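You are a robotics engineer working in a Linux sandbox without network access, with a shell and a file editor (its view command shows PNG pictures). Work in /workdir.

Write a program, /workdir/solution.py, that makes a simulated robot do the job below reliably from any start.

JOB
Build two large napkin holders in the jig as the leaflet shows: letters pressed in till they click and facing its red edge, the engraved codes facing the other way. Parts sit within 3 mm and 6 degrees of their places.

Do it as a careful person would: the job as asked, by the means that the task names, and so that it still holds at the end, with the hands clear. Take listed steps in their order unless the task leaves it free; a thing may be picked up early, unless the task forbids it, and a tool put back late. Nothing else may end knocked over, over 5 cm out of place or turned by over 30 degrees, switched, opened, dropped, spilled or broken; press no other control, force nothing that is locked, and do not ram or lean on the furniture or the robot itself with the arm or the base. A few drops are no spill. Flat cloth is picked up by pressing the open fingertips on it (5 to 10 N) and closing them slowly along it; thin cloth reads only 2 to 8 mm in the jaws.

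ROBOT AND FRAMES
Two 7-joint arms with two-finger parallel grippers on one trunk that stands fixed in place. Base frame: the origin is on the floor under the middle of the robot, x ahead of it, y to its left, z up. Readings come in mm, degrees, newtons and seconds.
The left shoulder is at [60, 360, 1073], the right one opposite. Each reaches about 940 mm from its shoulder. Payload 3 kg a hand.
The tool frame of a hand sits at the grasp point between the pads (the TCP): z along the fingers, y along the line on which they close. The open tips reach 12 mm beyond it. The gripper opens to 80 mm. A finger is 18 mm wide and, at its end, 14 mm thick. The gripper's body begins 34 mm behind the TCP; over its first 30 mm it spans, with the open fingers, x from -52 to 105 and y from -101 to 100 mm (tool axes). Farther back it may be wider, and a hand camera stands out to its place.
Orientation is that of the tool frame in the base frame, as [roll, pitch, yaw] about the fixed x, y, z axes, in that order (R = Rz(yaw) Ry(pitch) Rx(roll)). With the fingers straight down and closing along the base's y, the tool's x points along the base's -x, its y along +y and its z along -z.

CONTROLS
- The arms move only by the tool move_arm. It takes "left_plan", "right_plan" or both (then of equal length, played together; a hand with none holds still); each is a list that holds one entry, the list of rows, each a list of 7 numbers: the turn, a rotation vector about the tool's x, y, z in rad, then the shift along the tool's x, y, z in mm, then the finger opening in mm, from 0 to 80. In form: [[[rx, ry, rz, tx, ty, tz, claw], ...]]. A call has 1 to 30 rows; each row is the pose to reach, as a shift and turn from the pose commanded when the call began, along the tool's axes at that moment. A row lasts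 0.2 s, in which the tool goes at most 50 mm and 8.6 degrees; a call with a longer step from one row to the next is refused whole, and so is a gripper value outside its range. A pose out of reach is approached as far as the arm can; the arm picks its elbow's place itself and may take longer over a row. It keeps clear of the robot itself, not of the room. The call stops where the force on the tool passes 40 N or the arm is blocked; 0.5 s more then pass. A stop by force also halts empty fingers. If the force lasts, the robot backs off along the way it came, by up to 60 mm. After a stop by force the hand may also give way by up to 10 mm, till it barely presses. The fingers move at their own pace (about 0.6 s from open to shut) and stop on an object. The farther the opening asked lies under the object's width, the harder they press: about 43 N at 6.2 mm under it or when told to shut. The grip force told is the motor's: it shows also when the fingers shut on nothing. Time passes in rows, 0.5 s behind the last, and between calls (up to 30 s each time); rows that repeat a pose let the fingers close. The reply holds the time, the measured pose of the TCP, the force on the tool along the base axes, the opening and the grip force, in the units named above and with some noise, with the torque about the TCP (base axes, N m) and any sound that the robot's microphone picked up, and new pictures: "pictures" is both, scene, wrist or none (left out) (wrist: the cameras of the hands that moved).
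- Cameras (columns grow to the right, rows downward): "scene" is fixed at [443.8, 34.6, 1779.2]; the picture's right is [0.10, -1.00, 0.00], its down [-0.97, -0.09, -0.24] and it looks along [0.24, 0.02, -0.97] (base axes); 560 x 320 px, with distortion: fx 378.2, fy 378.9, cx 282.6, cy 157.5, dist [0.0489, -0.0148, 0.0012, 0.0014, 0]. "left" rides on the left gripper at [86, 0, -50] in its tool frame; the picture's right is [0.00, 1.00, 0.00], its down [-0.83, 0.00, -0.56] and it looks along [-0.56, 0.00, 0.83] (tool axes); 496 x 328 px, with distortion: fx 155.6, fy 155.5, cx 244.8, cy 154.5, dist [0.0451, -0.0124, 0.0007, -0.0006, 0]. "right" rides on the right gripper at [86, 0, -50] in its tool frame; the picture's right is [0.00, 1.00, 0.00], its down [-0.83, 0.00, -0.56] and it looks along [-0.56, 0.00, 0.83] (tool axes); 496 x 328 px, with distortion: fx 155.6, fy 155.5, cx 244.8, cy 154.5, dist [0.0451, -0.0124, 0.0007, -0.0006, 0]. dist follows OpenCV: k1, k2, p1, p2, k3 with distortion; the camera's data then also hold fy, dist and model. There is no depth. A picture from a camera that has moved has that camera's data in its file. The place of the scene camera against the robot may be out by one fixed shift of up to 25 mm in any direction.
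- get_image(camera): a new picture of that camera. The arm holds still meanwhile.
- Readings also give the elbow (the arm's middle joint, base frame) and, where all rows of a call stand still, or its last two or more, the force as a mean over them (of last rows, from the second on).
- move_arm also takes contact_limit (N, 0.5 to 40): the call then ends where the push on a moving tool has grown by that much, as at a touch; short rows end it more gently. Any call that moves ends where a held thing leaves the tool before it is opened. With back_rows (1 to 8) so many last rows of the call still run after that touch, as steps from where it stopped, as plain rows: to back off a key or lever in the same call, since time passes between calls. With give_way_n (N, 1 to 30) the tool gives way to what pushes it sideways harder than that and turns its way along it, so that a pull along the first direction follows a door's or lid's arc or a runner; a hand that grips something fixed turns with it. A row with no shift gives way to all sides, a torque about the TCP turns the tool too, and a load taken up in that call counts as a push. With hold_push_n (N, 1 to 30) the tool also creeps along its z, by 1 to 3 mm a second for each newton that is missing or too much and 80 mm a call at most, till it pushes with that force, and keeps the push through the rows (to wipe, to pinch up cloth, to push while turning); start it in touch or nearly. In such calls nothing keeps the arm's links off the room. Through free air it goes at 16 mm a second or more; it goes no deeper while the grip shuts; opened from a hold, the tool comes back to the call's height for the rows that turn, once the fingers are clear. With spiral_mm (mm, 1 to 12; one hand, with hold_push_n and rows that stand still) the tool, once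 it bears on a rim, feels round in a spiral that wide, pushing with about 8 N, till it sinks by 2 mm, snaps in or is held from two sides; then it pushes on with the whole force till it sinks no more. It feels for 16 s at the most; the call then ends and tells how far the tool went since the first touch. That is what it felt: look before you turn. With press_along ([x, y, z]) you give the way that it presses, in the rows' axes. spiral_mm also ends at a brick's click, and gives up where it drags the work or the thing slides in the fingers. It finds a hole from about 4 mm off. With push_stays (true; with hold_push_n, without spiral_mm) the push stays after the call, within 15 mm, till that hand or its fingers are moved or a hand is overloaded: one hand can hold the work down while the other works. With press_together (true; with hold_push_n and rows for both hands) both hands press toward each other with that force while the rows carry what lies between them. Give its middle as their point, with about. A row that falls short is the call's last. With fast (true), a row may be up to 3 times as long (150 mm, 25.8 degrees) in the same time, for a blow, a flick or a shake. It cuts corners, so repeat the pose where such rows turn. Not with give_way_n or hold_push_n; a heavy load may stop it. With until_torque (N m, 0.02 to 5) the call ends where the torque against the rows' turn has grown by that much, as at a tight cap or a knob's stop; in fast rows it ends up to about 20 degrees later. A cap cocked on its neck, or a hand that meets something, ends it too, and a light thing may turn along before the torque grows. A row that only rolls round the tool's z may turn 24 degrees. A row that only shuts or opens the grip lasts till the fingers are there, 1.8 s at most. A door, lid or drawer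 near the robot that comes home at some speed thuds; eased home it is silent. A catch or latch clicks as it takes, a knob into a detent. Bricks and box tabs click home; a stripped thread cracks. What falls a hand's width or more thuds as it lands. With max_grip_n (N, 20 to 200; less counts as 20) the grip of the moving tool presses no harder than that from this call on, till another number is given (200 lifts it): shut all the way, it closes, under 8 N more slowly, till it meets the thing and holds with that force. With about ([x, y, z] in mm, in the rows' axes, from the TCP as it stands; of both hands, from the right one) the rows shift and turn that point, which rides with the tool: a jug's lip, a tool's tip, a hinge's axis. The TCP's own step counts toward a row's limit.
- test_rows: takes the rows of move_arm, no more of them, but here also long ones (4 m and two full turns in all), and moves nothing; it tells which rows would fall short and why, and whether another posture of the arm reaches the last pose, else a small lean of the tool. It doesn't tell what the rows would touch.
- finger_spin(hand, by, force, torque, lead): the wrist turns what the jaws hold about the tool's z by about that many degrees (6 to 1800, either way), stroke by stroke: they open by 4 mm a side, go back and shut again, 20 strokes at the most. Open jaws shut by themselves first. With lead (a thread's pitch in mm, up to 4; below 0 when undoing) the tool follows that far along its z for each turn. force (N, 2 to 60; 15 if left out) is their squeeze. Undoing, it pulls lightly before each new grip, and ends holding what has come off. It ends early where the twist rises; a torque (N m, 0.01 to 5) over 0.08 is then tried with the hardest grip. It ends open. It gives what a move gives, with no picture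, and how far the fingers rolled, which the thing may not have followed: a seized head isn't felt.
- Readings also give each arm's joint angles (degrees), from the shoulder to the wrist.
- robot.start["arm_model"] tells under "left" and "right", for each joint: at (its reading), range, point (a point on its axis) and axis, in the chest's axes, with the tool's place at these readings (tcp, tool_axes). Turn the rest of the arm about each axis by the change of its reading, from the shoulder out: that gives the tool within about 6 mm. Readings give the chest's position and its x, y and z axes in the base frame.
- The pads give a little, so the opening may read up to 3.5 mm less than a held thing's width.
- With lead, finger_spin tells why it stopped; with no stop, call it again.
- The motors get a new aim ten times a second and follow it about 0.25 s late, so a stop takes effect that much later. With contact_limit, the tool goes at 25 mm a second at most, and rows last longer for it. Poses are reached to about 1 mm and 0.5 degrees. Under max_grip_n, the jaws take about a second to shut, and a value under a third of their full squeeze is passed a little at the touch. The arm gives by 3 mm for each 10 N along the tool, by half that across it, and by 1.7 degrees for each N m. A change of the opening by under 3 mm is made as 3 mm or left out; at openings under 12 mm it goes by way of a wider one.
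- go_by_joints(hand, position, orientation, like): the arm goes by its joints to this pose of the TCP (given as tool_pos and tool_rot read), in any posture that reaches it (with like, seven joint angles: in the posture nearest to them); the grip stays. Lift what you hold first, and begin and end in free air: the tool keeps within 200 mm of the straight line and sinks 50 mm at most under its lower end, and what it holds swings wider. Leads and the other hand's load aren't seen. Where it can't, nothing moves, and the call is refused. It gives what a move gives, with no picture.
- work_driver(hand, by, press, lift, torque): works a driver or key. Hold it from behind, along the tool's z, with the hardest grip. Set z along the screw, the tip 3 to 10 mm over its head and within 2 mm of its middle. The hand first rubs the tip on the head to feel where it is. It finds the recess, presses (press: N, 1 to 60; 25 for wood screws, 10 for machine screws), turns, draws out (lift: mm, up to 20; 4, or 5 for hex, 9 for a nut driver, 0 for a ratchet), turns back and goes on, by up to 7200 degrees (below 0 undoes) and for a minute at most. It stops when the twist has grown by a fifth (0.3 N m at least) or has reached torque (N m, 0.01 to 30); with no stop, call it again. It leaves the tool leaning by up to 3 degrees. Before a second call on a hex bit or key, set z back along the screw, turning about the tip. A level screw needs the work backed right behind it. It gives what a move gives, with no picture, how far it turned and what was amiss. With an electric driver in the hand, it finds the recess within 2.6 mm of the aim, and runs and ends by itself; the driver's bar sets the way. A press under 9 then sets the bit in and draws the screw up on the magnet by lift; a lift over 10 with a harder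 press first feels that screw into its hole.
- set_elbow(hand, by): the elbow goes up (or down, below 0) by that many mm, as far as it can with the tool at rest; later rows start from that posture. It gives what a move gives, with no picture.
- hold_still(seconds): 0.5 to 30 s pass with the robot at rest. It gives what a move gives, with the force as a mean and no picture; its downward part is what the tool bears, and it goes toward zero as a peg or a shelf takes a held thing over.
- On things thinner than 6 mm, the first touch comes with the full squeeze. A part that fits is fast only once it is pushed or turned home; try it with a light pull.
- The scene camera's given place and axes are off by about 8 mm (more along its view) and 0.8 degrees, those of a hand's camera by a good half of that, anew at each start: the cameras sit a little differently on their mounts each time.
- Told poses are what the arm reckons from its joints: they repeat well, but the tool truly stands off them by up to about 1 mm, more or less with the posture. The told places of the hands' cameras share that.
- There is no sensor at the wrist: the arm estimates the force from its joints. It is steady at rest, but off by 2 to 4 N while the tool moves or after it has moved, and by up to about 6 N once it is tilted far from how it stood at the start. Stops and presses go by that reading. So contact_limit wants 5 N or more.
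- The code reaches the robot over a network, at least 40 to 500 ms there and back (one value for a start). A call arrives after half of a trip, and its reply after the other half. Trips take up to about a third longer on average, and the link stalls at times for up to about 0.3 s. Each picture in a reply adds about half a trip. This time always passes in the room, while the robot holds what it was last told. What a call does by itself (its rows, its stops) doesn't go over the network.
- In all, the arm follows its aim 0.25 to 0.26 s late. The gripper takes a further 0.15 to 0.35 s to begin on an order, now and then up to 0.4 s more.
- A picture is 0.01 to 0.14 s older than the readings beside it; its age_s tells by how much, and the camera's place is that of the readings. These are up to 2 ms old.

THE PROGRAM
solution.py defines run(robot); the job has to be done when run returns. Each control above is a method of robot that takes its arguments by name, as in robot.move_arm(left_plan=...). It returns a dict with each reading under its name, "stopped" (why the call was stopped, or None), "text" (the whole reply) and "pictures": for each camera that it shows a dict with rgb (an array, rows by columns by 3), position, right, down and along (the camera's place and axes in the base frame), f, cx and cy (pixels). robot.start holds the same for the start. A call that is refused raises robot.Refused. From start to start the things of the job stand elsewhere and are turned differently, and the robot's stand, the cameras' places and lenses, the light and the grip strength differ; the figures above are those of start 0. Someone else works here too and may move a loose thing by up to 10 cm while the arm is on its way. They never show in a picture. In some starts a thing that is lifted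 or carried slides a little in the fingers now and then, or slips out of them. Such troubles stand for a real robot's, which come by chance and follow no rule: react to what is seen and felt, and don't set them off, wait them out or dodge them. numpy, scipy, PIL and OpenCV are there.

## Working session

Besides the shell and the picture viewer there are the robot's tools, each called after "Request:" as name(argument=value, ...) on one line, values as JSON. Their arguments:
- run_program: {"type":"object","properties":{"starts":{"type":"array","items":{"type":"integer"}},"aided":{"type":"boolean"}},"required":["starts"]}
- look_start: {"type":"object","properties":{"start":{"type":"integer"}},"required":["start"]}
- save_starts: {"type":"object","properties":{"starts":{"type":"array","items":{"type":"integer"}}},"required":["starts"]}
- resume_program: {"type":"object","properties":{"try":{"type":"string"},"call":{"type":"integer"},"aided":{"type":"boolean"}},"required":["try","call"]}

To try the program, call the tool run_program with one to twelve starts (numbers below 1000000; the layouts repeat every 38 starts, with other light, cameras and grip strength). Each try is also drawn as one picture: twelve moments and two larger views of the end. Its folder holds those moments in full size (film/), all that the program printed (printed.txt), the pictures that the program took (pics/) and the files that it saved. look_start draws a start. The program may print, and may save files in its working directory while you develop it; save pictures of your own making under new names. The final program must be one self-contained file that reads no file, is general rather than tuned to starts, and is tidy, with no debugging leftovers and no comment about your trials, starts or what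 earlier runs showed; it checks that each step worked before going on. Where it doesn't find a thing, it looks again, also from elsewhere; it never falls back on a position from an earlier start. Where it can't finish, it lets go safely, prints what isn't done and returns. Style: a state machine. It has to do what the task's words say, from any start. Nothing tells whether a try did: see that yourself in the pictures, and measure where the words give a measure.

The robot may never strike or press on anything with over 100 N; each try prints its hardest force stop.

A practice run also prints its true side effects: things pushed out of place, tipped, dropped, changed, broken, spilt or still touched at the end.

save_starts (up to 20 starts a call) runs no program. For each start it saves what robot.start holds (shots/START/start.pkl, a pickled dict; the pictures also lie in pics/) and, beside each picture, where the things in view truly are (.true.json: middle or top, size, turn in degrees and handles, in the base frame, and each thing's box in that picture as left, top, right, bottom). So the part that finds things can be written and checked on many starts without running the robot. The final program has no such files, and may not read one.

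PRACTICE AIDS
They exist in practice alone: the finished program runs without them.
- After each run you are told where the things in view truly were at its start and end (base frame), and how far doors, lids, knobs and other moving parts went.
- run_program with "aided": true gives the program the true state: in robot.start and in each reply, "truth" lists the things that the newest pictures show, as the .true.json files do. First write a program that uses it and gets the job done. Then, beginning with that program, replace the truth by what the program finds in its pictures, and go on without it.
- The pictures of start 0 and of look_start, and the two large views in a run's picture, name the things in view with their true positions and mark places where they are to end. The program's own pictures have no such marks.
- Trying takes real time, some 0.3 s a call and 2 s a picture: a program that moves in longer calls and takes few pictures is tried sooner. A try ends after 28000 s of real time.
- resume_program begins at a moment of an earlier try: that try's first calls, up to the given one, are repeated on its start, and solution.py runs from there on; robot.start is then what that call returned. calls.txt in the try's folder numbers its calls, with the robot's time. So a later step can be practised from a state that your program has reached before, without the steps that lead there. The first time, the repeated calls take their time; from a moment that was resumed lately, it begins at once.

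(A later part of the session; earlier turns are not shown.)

```bash
cd /workdir && ls src dev && wc -l src/*.py dev/all.py dev/dbg.py && cat src/1_geometry.py
```

```text
dev:
all.py
ba.py
base.py
c0.py
c1.py
cam.py
chars_mean.pkl
clear.py
d36.py
dbg.py
e1.py
e10.py
e11.py
e2.py
e3.py
e4.py
e5.py
e6.py
e7.py
e8.py
e9.py
h1.py
h2.py
ik.py
kin.py
lib.py
log36.pkl
mk.sh
n.sh
p1.py
p2.py
p3.py
p4.py
plate_mean.npy
q1.py
q2.py
q3.py
q4.py
reach.py
rs.py
s.py
s36.py
scan.py
shapes.py
sheet.py
soft.py
st.py
sum1.py
t1.py
t2.py
trace.py
v1.py
x1.py
x2.py
x3.py
x36.npy
x4.py
x5.py
x6.py

src:
1_geometry.py
2_vision.py
3_arm.py
4_job.py
5_chars.py
  161 src/1_geometry.py
  258 src/2_vision.py
  202 src/3_arm.py
  336 src/4_job.py
  224 src/5_chars.py
   27 dev/all.py
   49 dev/dbg.py
 1257 total
"""Builds two napkin holders in the jig, each kit with the arm on its side.

Lengths are in mm and angles in degrees. Poses are 4 x 4 matrices. The frame of a part has u to
the right and v upward as one reads it, and w out of its face, in which the origin lies. The
jig's frame has u to the right, v away from the red edge and w up from the pockets' floor.
"""
from dataclasses import dataclass

import cv2
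import numpy as np
from scipy.ndimage import gaussian_filter1d, map_coordinates
from scipy.spatial.distance import cdist
from scipy.spatial.transform import Rotation


# ---------------------------------------------------------------- poses

def shift(x=0.0, y=0.0, z=0.0):
    pose = np.eye(4)
    pose[:3, 3] = x, y, z
    return pose


def turn(axes, degrees):
    pose = np.eye(4)
    pose[:3, :3] = Rotation.from_euler(axes, degrees, degrees=True).as_matrix()
    return pose


def from_vector(vector):
    """The pose of a rotation vector in degrees followed by a shift."""
    pose = shift(*vector[3:6])
    pose[:3, :3] = cv2.Rodrigues(np.radians(vector[:3]))[0]
    return pose


def to_vector(pose):
    return np.r_[Rotation.from_matrix(pose[:3, :3]).as_rotvec(degrees=True), pose[:3, 3]]


inv = np.linalg.inv


def apply(pose, points):
    return np.asarray(points, float) @ pose[:3, :3].T + pose[:3, 3]


def gap(a, b):
    """Distance and angle between two poses."""
    vector = to_vector(inv(a) @ b)
    return np.linalg.norm(vector[3:]), np.linalg.norm(vector[:3])


def raised(pose, by):
    return shift(z=by) @ pose


def at_height(pose, z):
    return raised(pose, z - pose[2, 3])


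def placed(pose, point):
    return shift(*point - pose[:3, 3]) @ pose


def heading(pose):
    return np.degrees(np.arctan2(pose[1, 0], pose[0, 0]))


def levelled(pose):
    return shift(*pose[:3, 3]) @ turn('z', heading(pose))


# ---------------------------------------------------------------- the parts

def box(u, v, width, height):
    """A rectangle, clockwise."""
    return [(u + a * width / 2, v + b * height / 2) for a, b in ((-1, 1), (1, 1), (1, -1), (-1, -1))]


def oval(u, v, half_width, half_height):
    """An ellipse, counter-clockwise."""
    return [(u + half_width * np.cos(a), v + half_height * np.sin(a)) for a in np.arange(12) * np.pi / 6]


def mirrored(half):
    """A clockwise outline from its right half."""
    return list(half) + [(-u, v) for u, v in reversed(half)]


class Shape:
    """A flat face: bright inside its clockwise outlines and dark inside the others.

    `channel` names the colour that it is bright in. With `bright_walls` its sides have that
    colour too, so that only the edges which face away from a camera tell where it is.
    """

    def __init__(self, outlines, step, holes=(), margin=4.0, channel='wood', bright_walls=False):
        self.outlines = [np.array(outline, float) for outline in outlines]
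        self.holes = np.array([(u, v, 0.0) for u, v in holes]).reshape(-1, 3)
        self.half = np.abs(np.vstack(self.outlines)).max(0)
        self.margin, self.channel, self.bright_walls = margin, channel, bright_walls
        points, tangents = [], []
        for outline in self.outlines:
            for a, b in zip(outline, np.roll(outline, -1, 0)):
                length = np.linalg.norm(b - a)
                inset = 0.8 if length > 5 else 0.0
                count = max(1, round((length - 2 * inset) / step))
                for t in inset + (np.arange(count) + 0.5) / count * (length - 2 * inset):
                    points.append([*(a + (b - a) * t / length), 0.0])
                    tangents.append([*((b - a) / length), 0.0])
        self.points, self.tangents = np.array(points), np.array(tangents)

    def template(self, scale, angle):
        """The face as drawn at so many pixels a mm, and the mask of it and its margin."""
        outlines = [o @ turn('z', angle)[:2, :2].T * (scale, -scale) for o in self.outlines]
        half = np.ceil(np.abs(np.vstack(outlines)).max(0) + self.margin * scale).astype(int)
        size = 4 * (2 * half + 1)
        face = np.zeros(size[::-1], np.uint8)
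        cv2.fillPoly(face, [np.round(4 * (o + half) + 1.5).astype(np.int32) for o in outlines], 255)
        face = cv2.resize(face, None, fx=0.25, fy=0.25, interpolation=cv2.INTER_AREA)
        mask = np.zeros_like(face)
        hull = cv2.convexHull(np.round(np.vstack(outlines) + half).astype(np.int32))
        cv2.fillPoly(mask, [hull], 1)
        cv2.polylines(mask, [hull], True, 1, max(1, round(2 * self.margin * scale)))
        return face.astype(np.float32) / 255, mask.astype(np.float32)


THICKNESS = 5.5                 # plates and characters
PIN_LENGTH = 4.5
FOOT_THICKNESS, FOOT_WIDTH = 9.0, 58.0
SLOT_U, SLOT_V = 42.0, 22.3
PLATE_TOP, SHOULDER, TAB_END = 55.9, -47.4, -55.9
POCKET_U, FENCE_HEIGHT = 95.0, 5.0

PLATE_OUTLINE = mirrored([(63, PLATE_TOP), (69, 54.3), (73.4, 49.9), (75, 43.9), (75, SHOULDER),
                          (55.5, SHOULDER), (55.5, TAB_END), (28.5, TAB_END), (28.5, SHOULDER)])
DRILLED = Shape([PLATE_OUTLINE], 3.0, holes=[
    (-35.75, 49.1), (-5.9, 0.25), (1.85, 49.1), (36.8, 0.15), (-26.15, -9.3),
    (-20.15, -32.45), (-8.75, -8.85), (4.2, -31.65), (18.85, -9.3), (24.85, -32.45)])
ENGRAVED = Shape([PLATE_OUTLINE], 3.0)
FOOT = Shape([box(0, 0, 150, FOOT_WIDTH)] + [
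    box(a * SLOT_U, b * SLOT_V, 27.2, 5.6)[::-1] for a in (-1, 1) for b in (-1, 1)], 2.5)
FENCES = Shape([fence for a in (-1, 1) for b in (-1, 1) for fence in (
    box(a * 63.6, b * 33.5, 23.4, 6.4), box(a * 79.7, b * 24.5, 6.2, 24.6))], 2.5, bright_walls=True)
RED_EDGE = Shape([box(0, 0, 378, 11.6)], 4.0, margin=8.0, channel='red')
PIN = Shape([mirrored([(0.5, 2.25), (1.4, 0.6), (1.4, -2.25)])], 0.6, margin=1.5)
LETTER_K = Shape([[(-17.3, 26.2), (-4.9, 26.2), (-4.9, 7.2), (4.1, 26.2), (17.0, 26.2), (5.4, 2.6),
                   (17.3, -26.3), (4.1, -26.3), (-3.0, -8.0), (-4.9, -11.8), (-4.9, -26.3),
                   (-17.3, -26.3)]], 1.2)
LETTER_N = Shape([[(-19.3, 26.2), (-3.8, 26.2), (5.3, -1.5), (5.3, 26.2), (19.3, 26.2), (19.3, -26.2),
                   (3.8, -26.2), (-5.3, 1.5), (-5.3, -26.2), (-19.3, -26.2)]], 1.2)
DIGIT_5 = Shape([[(-10.0, 13.85), (9.0, 13.85), (9.0, 9.3), (-3.75, 9.3), (-3.75, 3.3), (-1.1, 4.0),
                  (1.8, 4.1), (5.3, 3.4), (8.2, 1.2), (9.8, -1.9), (10.1, -4.9), (9.7, -8.0),
                  (7.6, -11.3), (4.3, -13.3), (0.3, -13.9), (-4.0, -13.3), (-7.1, -11.6), (-9.2, -8.9),
                  (-9.8, -6.0), (-4.2, -5.9), (-2.6, -8.2), (0.1, -9.3), (2.8, -8.0), (4.2, -4.8),
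                  (2.9, -1.6), (0.4, -0.5), (-2.2, -1.2), (-4.1, -2.8), (-10.0, -2.8)]], 1.0)
DIGIT_8 = Shape([mirrored([(1.5, 13.85), (4.15, 13.35), (7.4, 11.45), (9.3, 8.7), (9.65, 5.6), (8.9, 3.05),
                           (7.1, 0.7), (9.2, -1.85), (10.2, -5.45), (9.45, -8.9), (7.4, -11.65),
                           (4.3, -13.35), (1.5, -13.85)]),
                 oval(0, 5.9, 3.55, 3.3), oval(0, -5.2, 3.85, 4.05)], 1.0)
```

```bash
cd /workdir && cat src/5_chars.py && cat dev/all.py
```

```text
    # ------------------------------------------------------------ the characters

    def backing(self, behind=0.0):
        """The helper's pose with its open fingers astride the plate's inner top corner, the rear one against the plate."""
        u = apply(inv(self.pocket), self.plate[:3, 3])[0]
        corner = self.pocket @ shift(u - self.out * 67, self.backstop + behind, FOOT_THICKNESS - SHOULDER + 46.5)
        return corner @ turn('xz', (42, -self.out * 67)) @ turn('xz', (180, 90)) @ shift(0, -self.arm.sign * 4.9, -12)

    def standby(self):
        return shift(0, self.out * 120, 90) @ self.backing()

    def ready_helper(self):
        helper = self.helper
        self.backstop = THICKNESS / 2 - SLOT_V + 0.5
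        helper.grip(28)
        helper.repose(helper.staging, self.standby(), WRIST_INWARD)
        helper.move(at_height(self.standby(), 980), self.standby())

    def back_plate(self):
        """Sets the helper's fingers astride the plate, so that it stands upright and can be pushed on."""
        helper = self.helper
        helper.move(shift(0, self.out * 25, 45) @ self.backing(), self.backing() @ shift(0, 0, -20))
        helper.move(self.backing(), step=5)
        helper.grip(13)
        note('fork', helper.opening)
        for _ in range(0 if self.pressed else 2):
            self.plate = self.see_plate(self.arm.look(), (-1, 1.5))
            lean = self.lean(self.plate)
            self.backstop += 1.65 * np.clip(lean - 0.3, -2, 2.5) if abs(lean) > 0.7 else -1.0
            helper.move(self.backing(), step=1)
            if lean > 0.7:
                break

    def free_plate(self):
        helper = self.helper
        helper.grip(28)
        helper.move(self.backing() @ shift(0, 0, -20), shift(0, self.out * 25, 45) @ self.backing(), self.standby())

    def turning_place(self):
        """Where the wrist has room to turn over between the tray and the plate."""
        return 560, self.place(70, -140, 0)[1, 3], 920

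    def lean(self, plate):
        """How far the plate's top leans toward the red edge."""
        return to_vector(inv(self.slot(-SLOT_V)) @ plate)[0]

    def see_plate(self, view, leans=(None,), behind=0.0):
        """The standing plate as this view of the arm's camera shows it, sought at these leans."""
        holes = DRILLED.holes[[hole for c in CHARACTERS if c not in self.pressed for hole in c.holes]]
        spread = (1, 0.5, 0.15, 1.5, 0.4, 1.5) if self.pressed else (1, 0.7, 1, 2, 2, 2)
        base = shift(0, SHOULDER, -THICKNESS / 2)
        fits = []
        for lean in leans:
            guess = self.plate @ base @ shift(0, 0, -behind) @ turn('x', 0 if lean is None else lean - self.lean(self.plate)) @ inv(base)
            guess = Fit(DRILLED, [view], guess, (1, 0.02, 0.02, 1, 0.02, 1), 10, above_foot, holes[:0]).pose
            fits.append(Fit(DRILLED, [view], guess, spread, 4, above_foot, holes))
        fit = max(fits, key=lambda fit: fit.share + fit.holes / 10)
        note('plate', to_vector(inv(self.pocket @ shift(0, -SLOT_V - THICKNESS / 2, FOOT_THICKNESS - SHOULDER) @ UPRIGHT) @ fit.pose), fit.holes, fit.share)
        return fit.pose

    def pick(self, character):
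        """Takes the character from its rails."""
        arm, shape = self.arm, character.shape
        _, v, _, tilt = character.pinch
        pinch = arm.pinch(*character.pinch)
        camera = apply(pinch, (86, 0, -50))
        place = self.place(*character.tray, TRAY_TOP)
        arm.grip(0)
        views = []
        for spot in ((0, 32, 62), (0, 75, 62)) if character.digit else ((0, 0, 125), (0, 45, 110)):
            arm.travel(place @ shift(*(spot - camera)) @ pinch, 0 if views else 870)
            views.append(arm.look())
            if len(views) == 1:
                score, pose = views[0].search(shape, place, 12, range(-24, 25, 6), 2.0)[0]
                place = Fit(shape, views, pose, FLAT).pose
        fit = Fit(shape, views, place, LYING[:5] + (2,))
        note(character.name, desc(inv(self.place(*character.tray, TRAY_TOP)) @ fit.pose), score, fit.share)
        if fit.share < 0.55:
            raise Failed(f'the {character.name} is not on its rails')
        place = self.touch(levelled(fit.pose), 0 if character.digit else v, tilt)
        arm.grip(character.width + (17 if shape is LETTER_K else 11))
        arm.move(raised(place, 8) @ pinch)
        arm.settle(place @ pinch, (0.35, 0.35, 0.2))
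        arm.grip(character.width - 0.55)
        error = to_vector(pinch @ inv(arm.pose) @ place)
        arm.grip(0, 20)
        note('grip', error, arm.opening, arm.robot.gf[arm.side])
        arm.expect(character.width, character.name)
        self.held = inv(pinch) @ shift(0, *error[4:])
        arm.move(raised(arm.aim, 30), step=15)

    def put_back(self, character):
        """Lays the held character on its rails."""
        arm = self.arm
        place = self.place(*character.tray, TRAY_TOP) @ inv(self.held)
        arm.travel(raised(place, 8), 870)
        arm.lean(raised(place, 0.3), 1)
        arm.grip(character.width + 9)
        arm.move(raised(arm.aim, 30))

    def check_hold(self, character, view):
        """Checks that the character is where it was gripped, and gives how far it is off along u."""
        arm = self.arm
        arm.expect(character.width, character.name)
        pose = arm.pose @ self.held
        if character.digit:
            pose = pose @ character.pin @ turn('x', -90)
            quality, seen = view.search(PIN, pose, 5, (0,), 5.0)[0]
        else:
            fit = Fit(character.shape, [view], pose, FLAT, 10)
            quality, seen = fit.share, fit.pose
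        error = to_vector(inv(pose) @ seen)
        note('in hand', error[2:5], quality, arm.opening)
        if quality < 0.4 or np.abs(error[2:5]).max() > 1.5:
            raise Failed(f'the {character.name} has slid in the fingers')
        return error[3]

    def presented(self, character, w, u=0.0, v=0.0):
        """The arm's pose with the held character's face that far from the plate at its upper pin."""
        pitch, yaw = character.askew
        askew = character.pin @ turn('xy', (-pitch, yaw)) @ inv(character.pin)
        return self.plate @ shift(*character.seat) @ shift(u, v, w) @ askew @ inv(self.held)

    def press_character(self, character):
        """Takes the held character to the plate and presses it in till it clicks."""
        arm = self.arm
        arm.turn_up(self.turning_place())
        arm.move(self.presented(character, 70))
        self.plate = self.see_plate(arm.look(), (-2, 0.5, 3))
        arm.move(self.presented(character, 50))
        self.back_plate()
        clicks = arm.clicks
        for u, v in OFFSETS(character):
            arm.move(self.presented(character, 30), step=8)
            view = arm.look()
            u -= self.check_hold(character, view)
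            self.plate = self.see_plate(view, (-0.5, 1.5))

            def pose_at(w):
                return self.presented(character, w, u, v)

            arm.grip(0, 20 if character.beside else 200)
            arm.settle(pose_at(12.5), 0.3)
            note('before', u, v, truths(arm)[-1:])
            rest = arm.force
            arm.lean(pose_at(8.5), 1)
            if not character.beside:
                self.push(pose_at, 6.5, rest, 26)
            elif self.hang(character, pose_at, rest):
                self.press_home(character, rest)
                break
            if arm.clicks > clicks:
                arm.lean(pose_at(5.5))
                arm.grip(character.width + 9)
                break
            arm.move(pose_at(14), step=3)
        else:
            raise Failed(f'the {character.name} did not find its holes')
        arm.move(shift(*12 * self.plate[:3, 2]) @ arm.aim, step=3)
        if arm.clicks == clicks:
            raise Failed(f'the {character.name} did not click')
        self.pressed.append(character)

    def hang(self, character, pose_at, rest):
        """Pushes the held character lightly. True if it is then deep enough to stay in its holes."""
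        arm, w = self.arm, 6.0
        for _ in range(3):
            arm.lean(pose_at(w), 1)
            force = (rest - arm.force)[0]
            plate = self.see_plate(arm.look(), (-2, 0), 0.5)
            depth = apply(inv(plate) @ arm.pose @ self.held, (*character.pin[:2, 3], 0))[2]
            note('hang', w, 'force', force, 'kin', apply(inv(self.plate) @ arm.pose @ self.held, (*character.pin[:2, 3], 0))[2], 'depth', depth)
            if depth < 7.2 or force > 4:
                break
            w -= min(depth - 6, 2.5)
        return depth < 8

    def press_home(self, character, rest):
        """Lets go of the hung character and at once presses on it with the right fingertip."""
        arm, out = self.arm, self.plate[:3, 2]
        opening = character.width + 4.5
        tilt = -33 if character.digit else 5
        tips = self.plate @ shift(*character.seat) @ shift(2, 2.5 if character.digit else 0) @ turn('y', 4) @ arm.pinch(-opening / 2 - 13, 0, 0, tilt)

        def pose_at(w):
            return shift(*w * out) @ tips

        back = shift(*out * (12 - apply(inv(self.plate), apply(arm.aim, (9 if character.digit else -9, 0, 12)))[2])) @ arm.aim
        t = arm.robot.t
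        arm.play([arm.aim, back, back, *line(back, pose_at(12)), pose_at(12), pose_at(7), pose_at(5.5)], opening)
        note('hung', arm.robot.t - t, arm.opening)
        self.push(pose_at, 4, rest, 32)
        arm.lean(pose_at(5.5), 3)

    def withdraw(self):
        """Takes both hands away from the plate and turns the arm's hand down again."""
        arm = self.arm

        def back_to(w):
            return shift(*self.plate[:3, 2] * max(w - apply(inv(self.plate), arm.aim[:3, 3])[2], 0)) @ arm.aim

        arm.move(back_to(55))
        if gap(self.helper.aim, self.standby())[0] > 20:
            self.free_plate()
        arm.move(back_to(80))
        note('end', truths(arm))
        arm.turn_down(self.turning_place())

    def push(self, pose_at, start, rest, limit):
        """Goes toward the plate step by step, till a click or that force. Gives the last step's w."""
        arm = self.arm
        clicks, trace = arm.clicks, []
        for w in np.arange(start, -25, -1.5):
            moved = arm.play([pose_at(w)] * 3)
            trace.append('%.0f' % (rest - arm.force)[0])
            if not moved or arm.clicks > clicks or (rest - arm.force)[0] > limit:
                break
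        note('push', *trace, 'w', w, 'click' * (arm.clicks > clicks), arm.stopped or '')
        return w


def OFFSETS(character):
    return 1.5 * np.array(SEARCH[:5])
def character(k,c):
    for attempt in range(6):
        try: k.pick(c)
        except Failed as e:
            note('PICK FAILED',c.name,e); k.arm.aim=k.arm.pose; k.arm.grip(60); k.arm.move(raised(k.arm.aim,40)); return
        try: k.press_character(c)
        except Failed as e: note('CHAR FAILED',c.name,e); k.arm.aim=k.arm.pose
        k.withdraw()
        if c in k.pressed or k.arm.claw>0 or k.arm.opening<5: return
        k.put_back(c)
def main(robot):
    if 'STATE' in globals(): kits=restore(robot)
    else:
        arms=L,R=Arm(robot,'left'),Arm(robot,'right')
        for a in arms: a.park(); a.grip(80)
        jig=survey(L)
        kits=Kit(L,R,jig),Kit(R,L,jig); kits[0].other,kits[1].other=kits[1],kits[0]
    S=[]
    for i,k in enumerate(kits): S+=[(f'cal{i}',k.calibrate),(f'pocket{i}',k.measure_pocket),(f'foot{i}',k.lay_foot)]
    for i,k in enumerate(kits): S+=[(f'drilled{i}',k.stand_drilled)]
    for i,k in enumerate(kits): S+=[(f'ready{i}',k.ready_helper)]+[(f'{c.name[0]}{i}',lambda k=k,c=c: character(k,c)) for c in CHARACTERS]+[(f'dismiss{i}',lambda k=k:(k.arm.park(),k.helper.park()))]
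    for i,k in enumerate(kits): S+=[(f'engraved{i}',k.stand_engraved)]
    names=[n for n,_ in S]
    for n,f in S[names.index(globals().get('FROM','cal0')):]:
        checkpoint(n,kits)
        if n==globals().get('TO'): break
        f()
```

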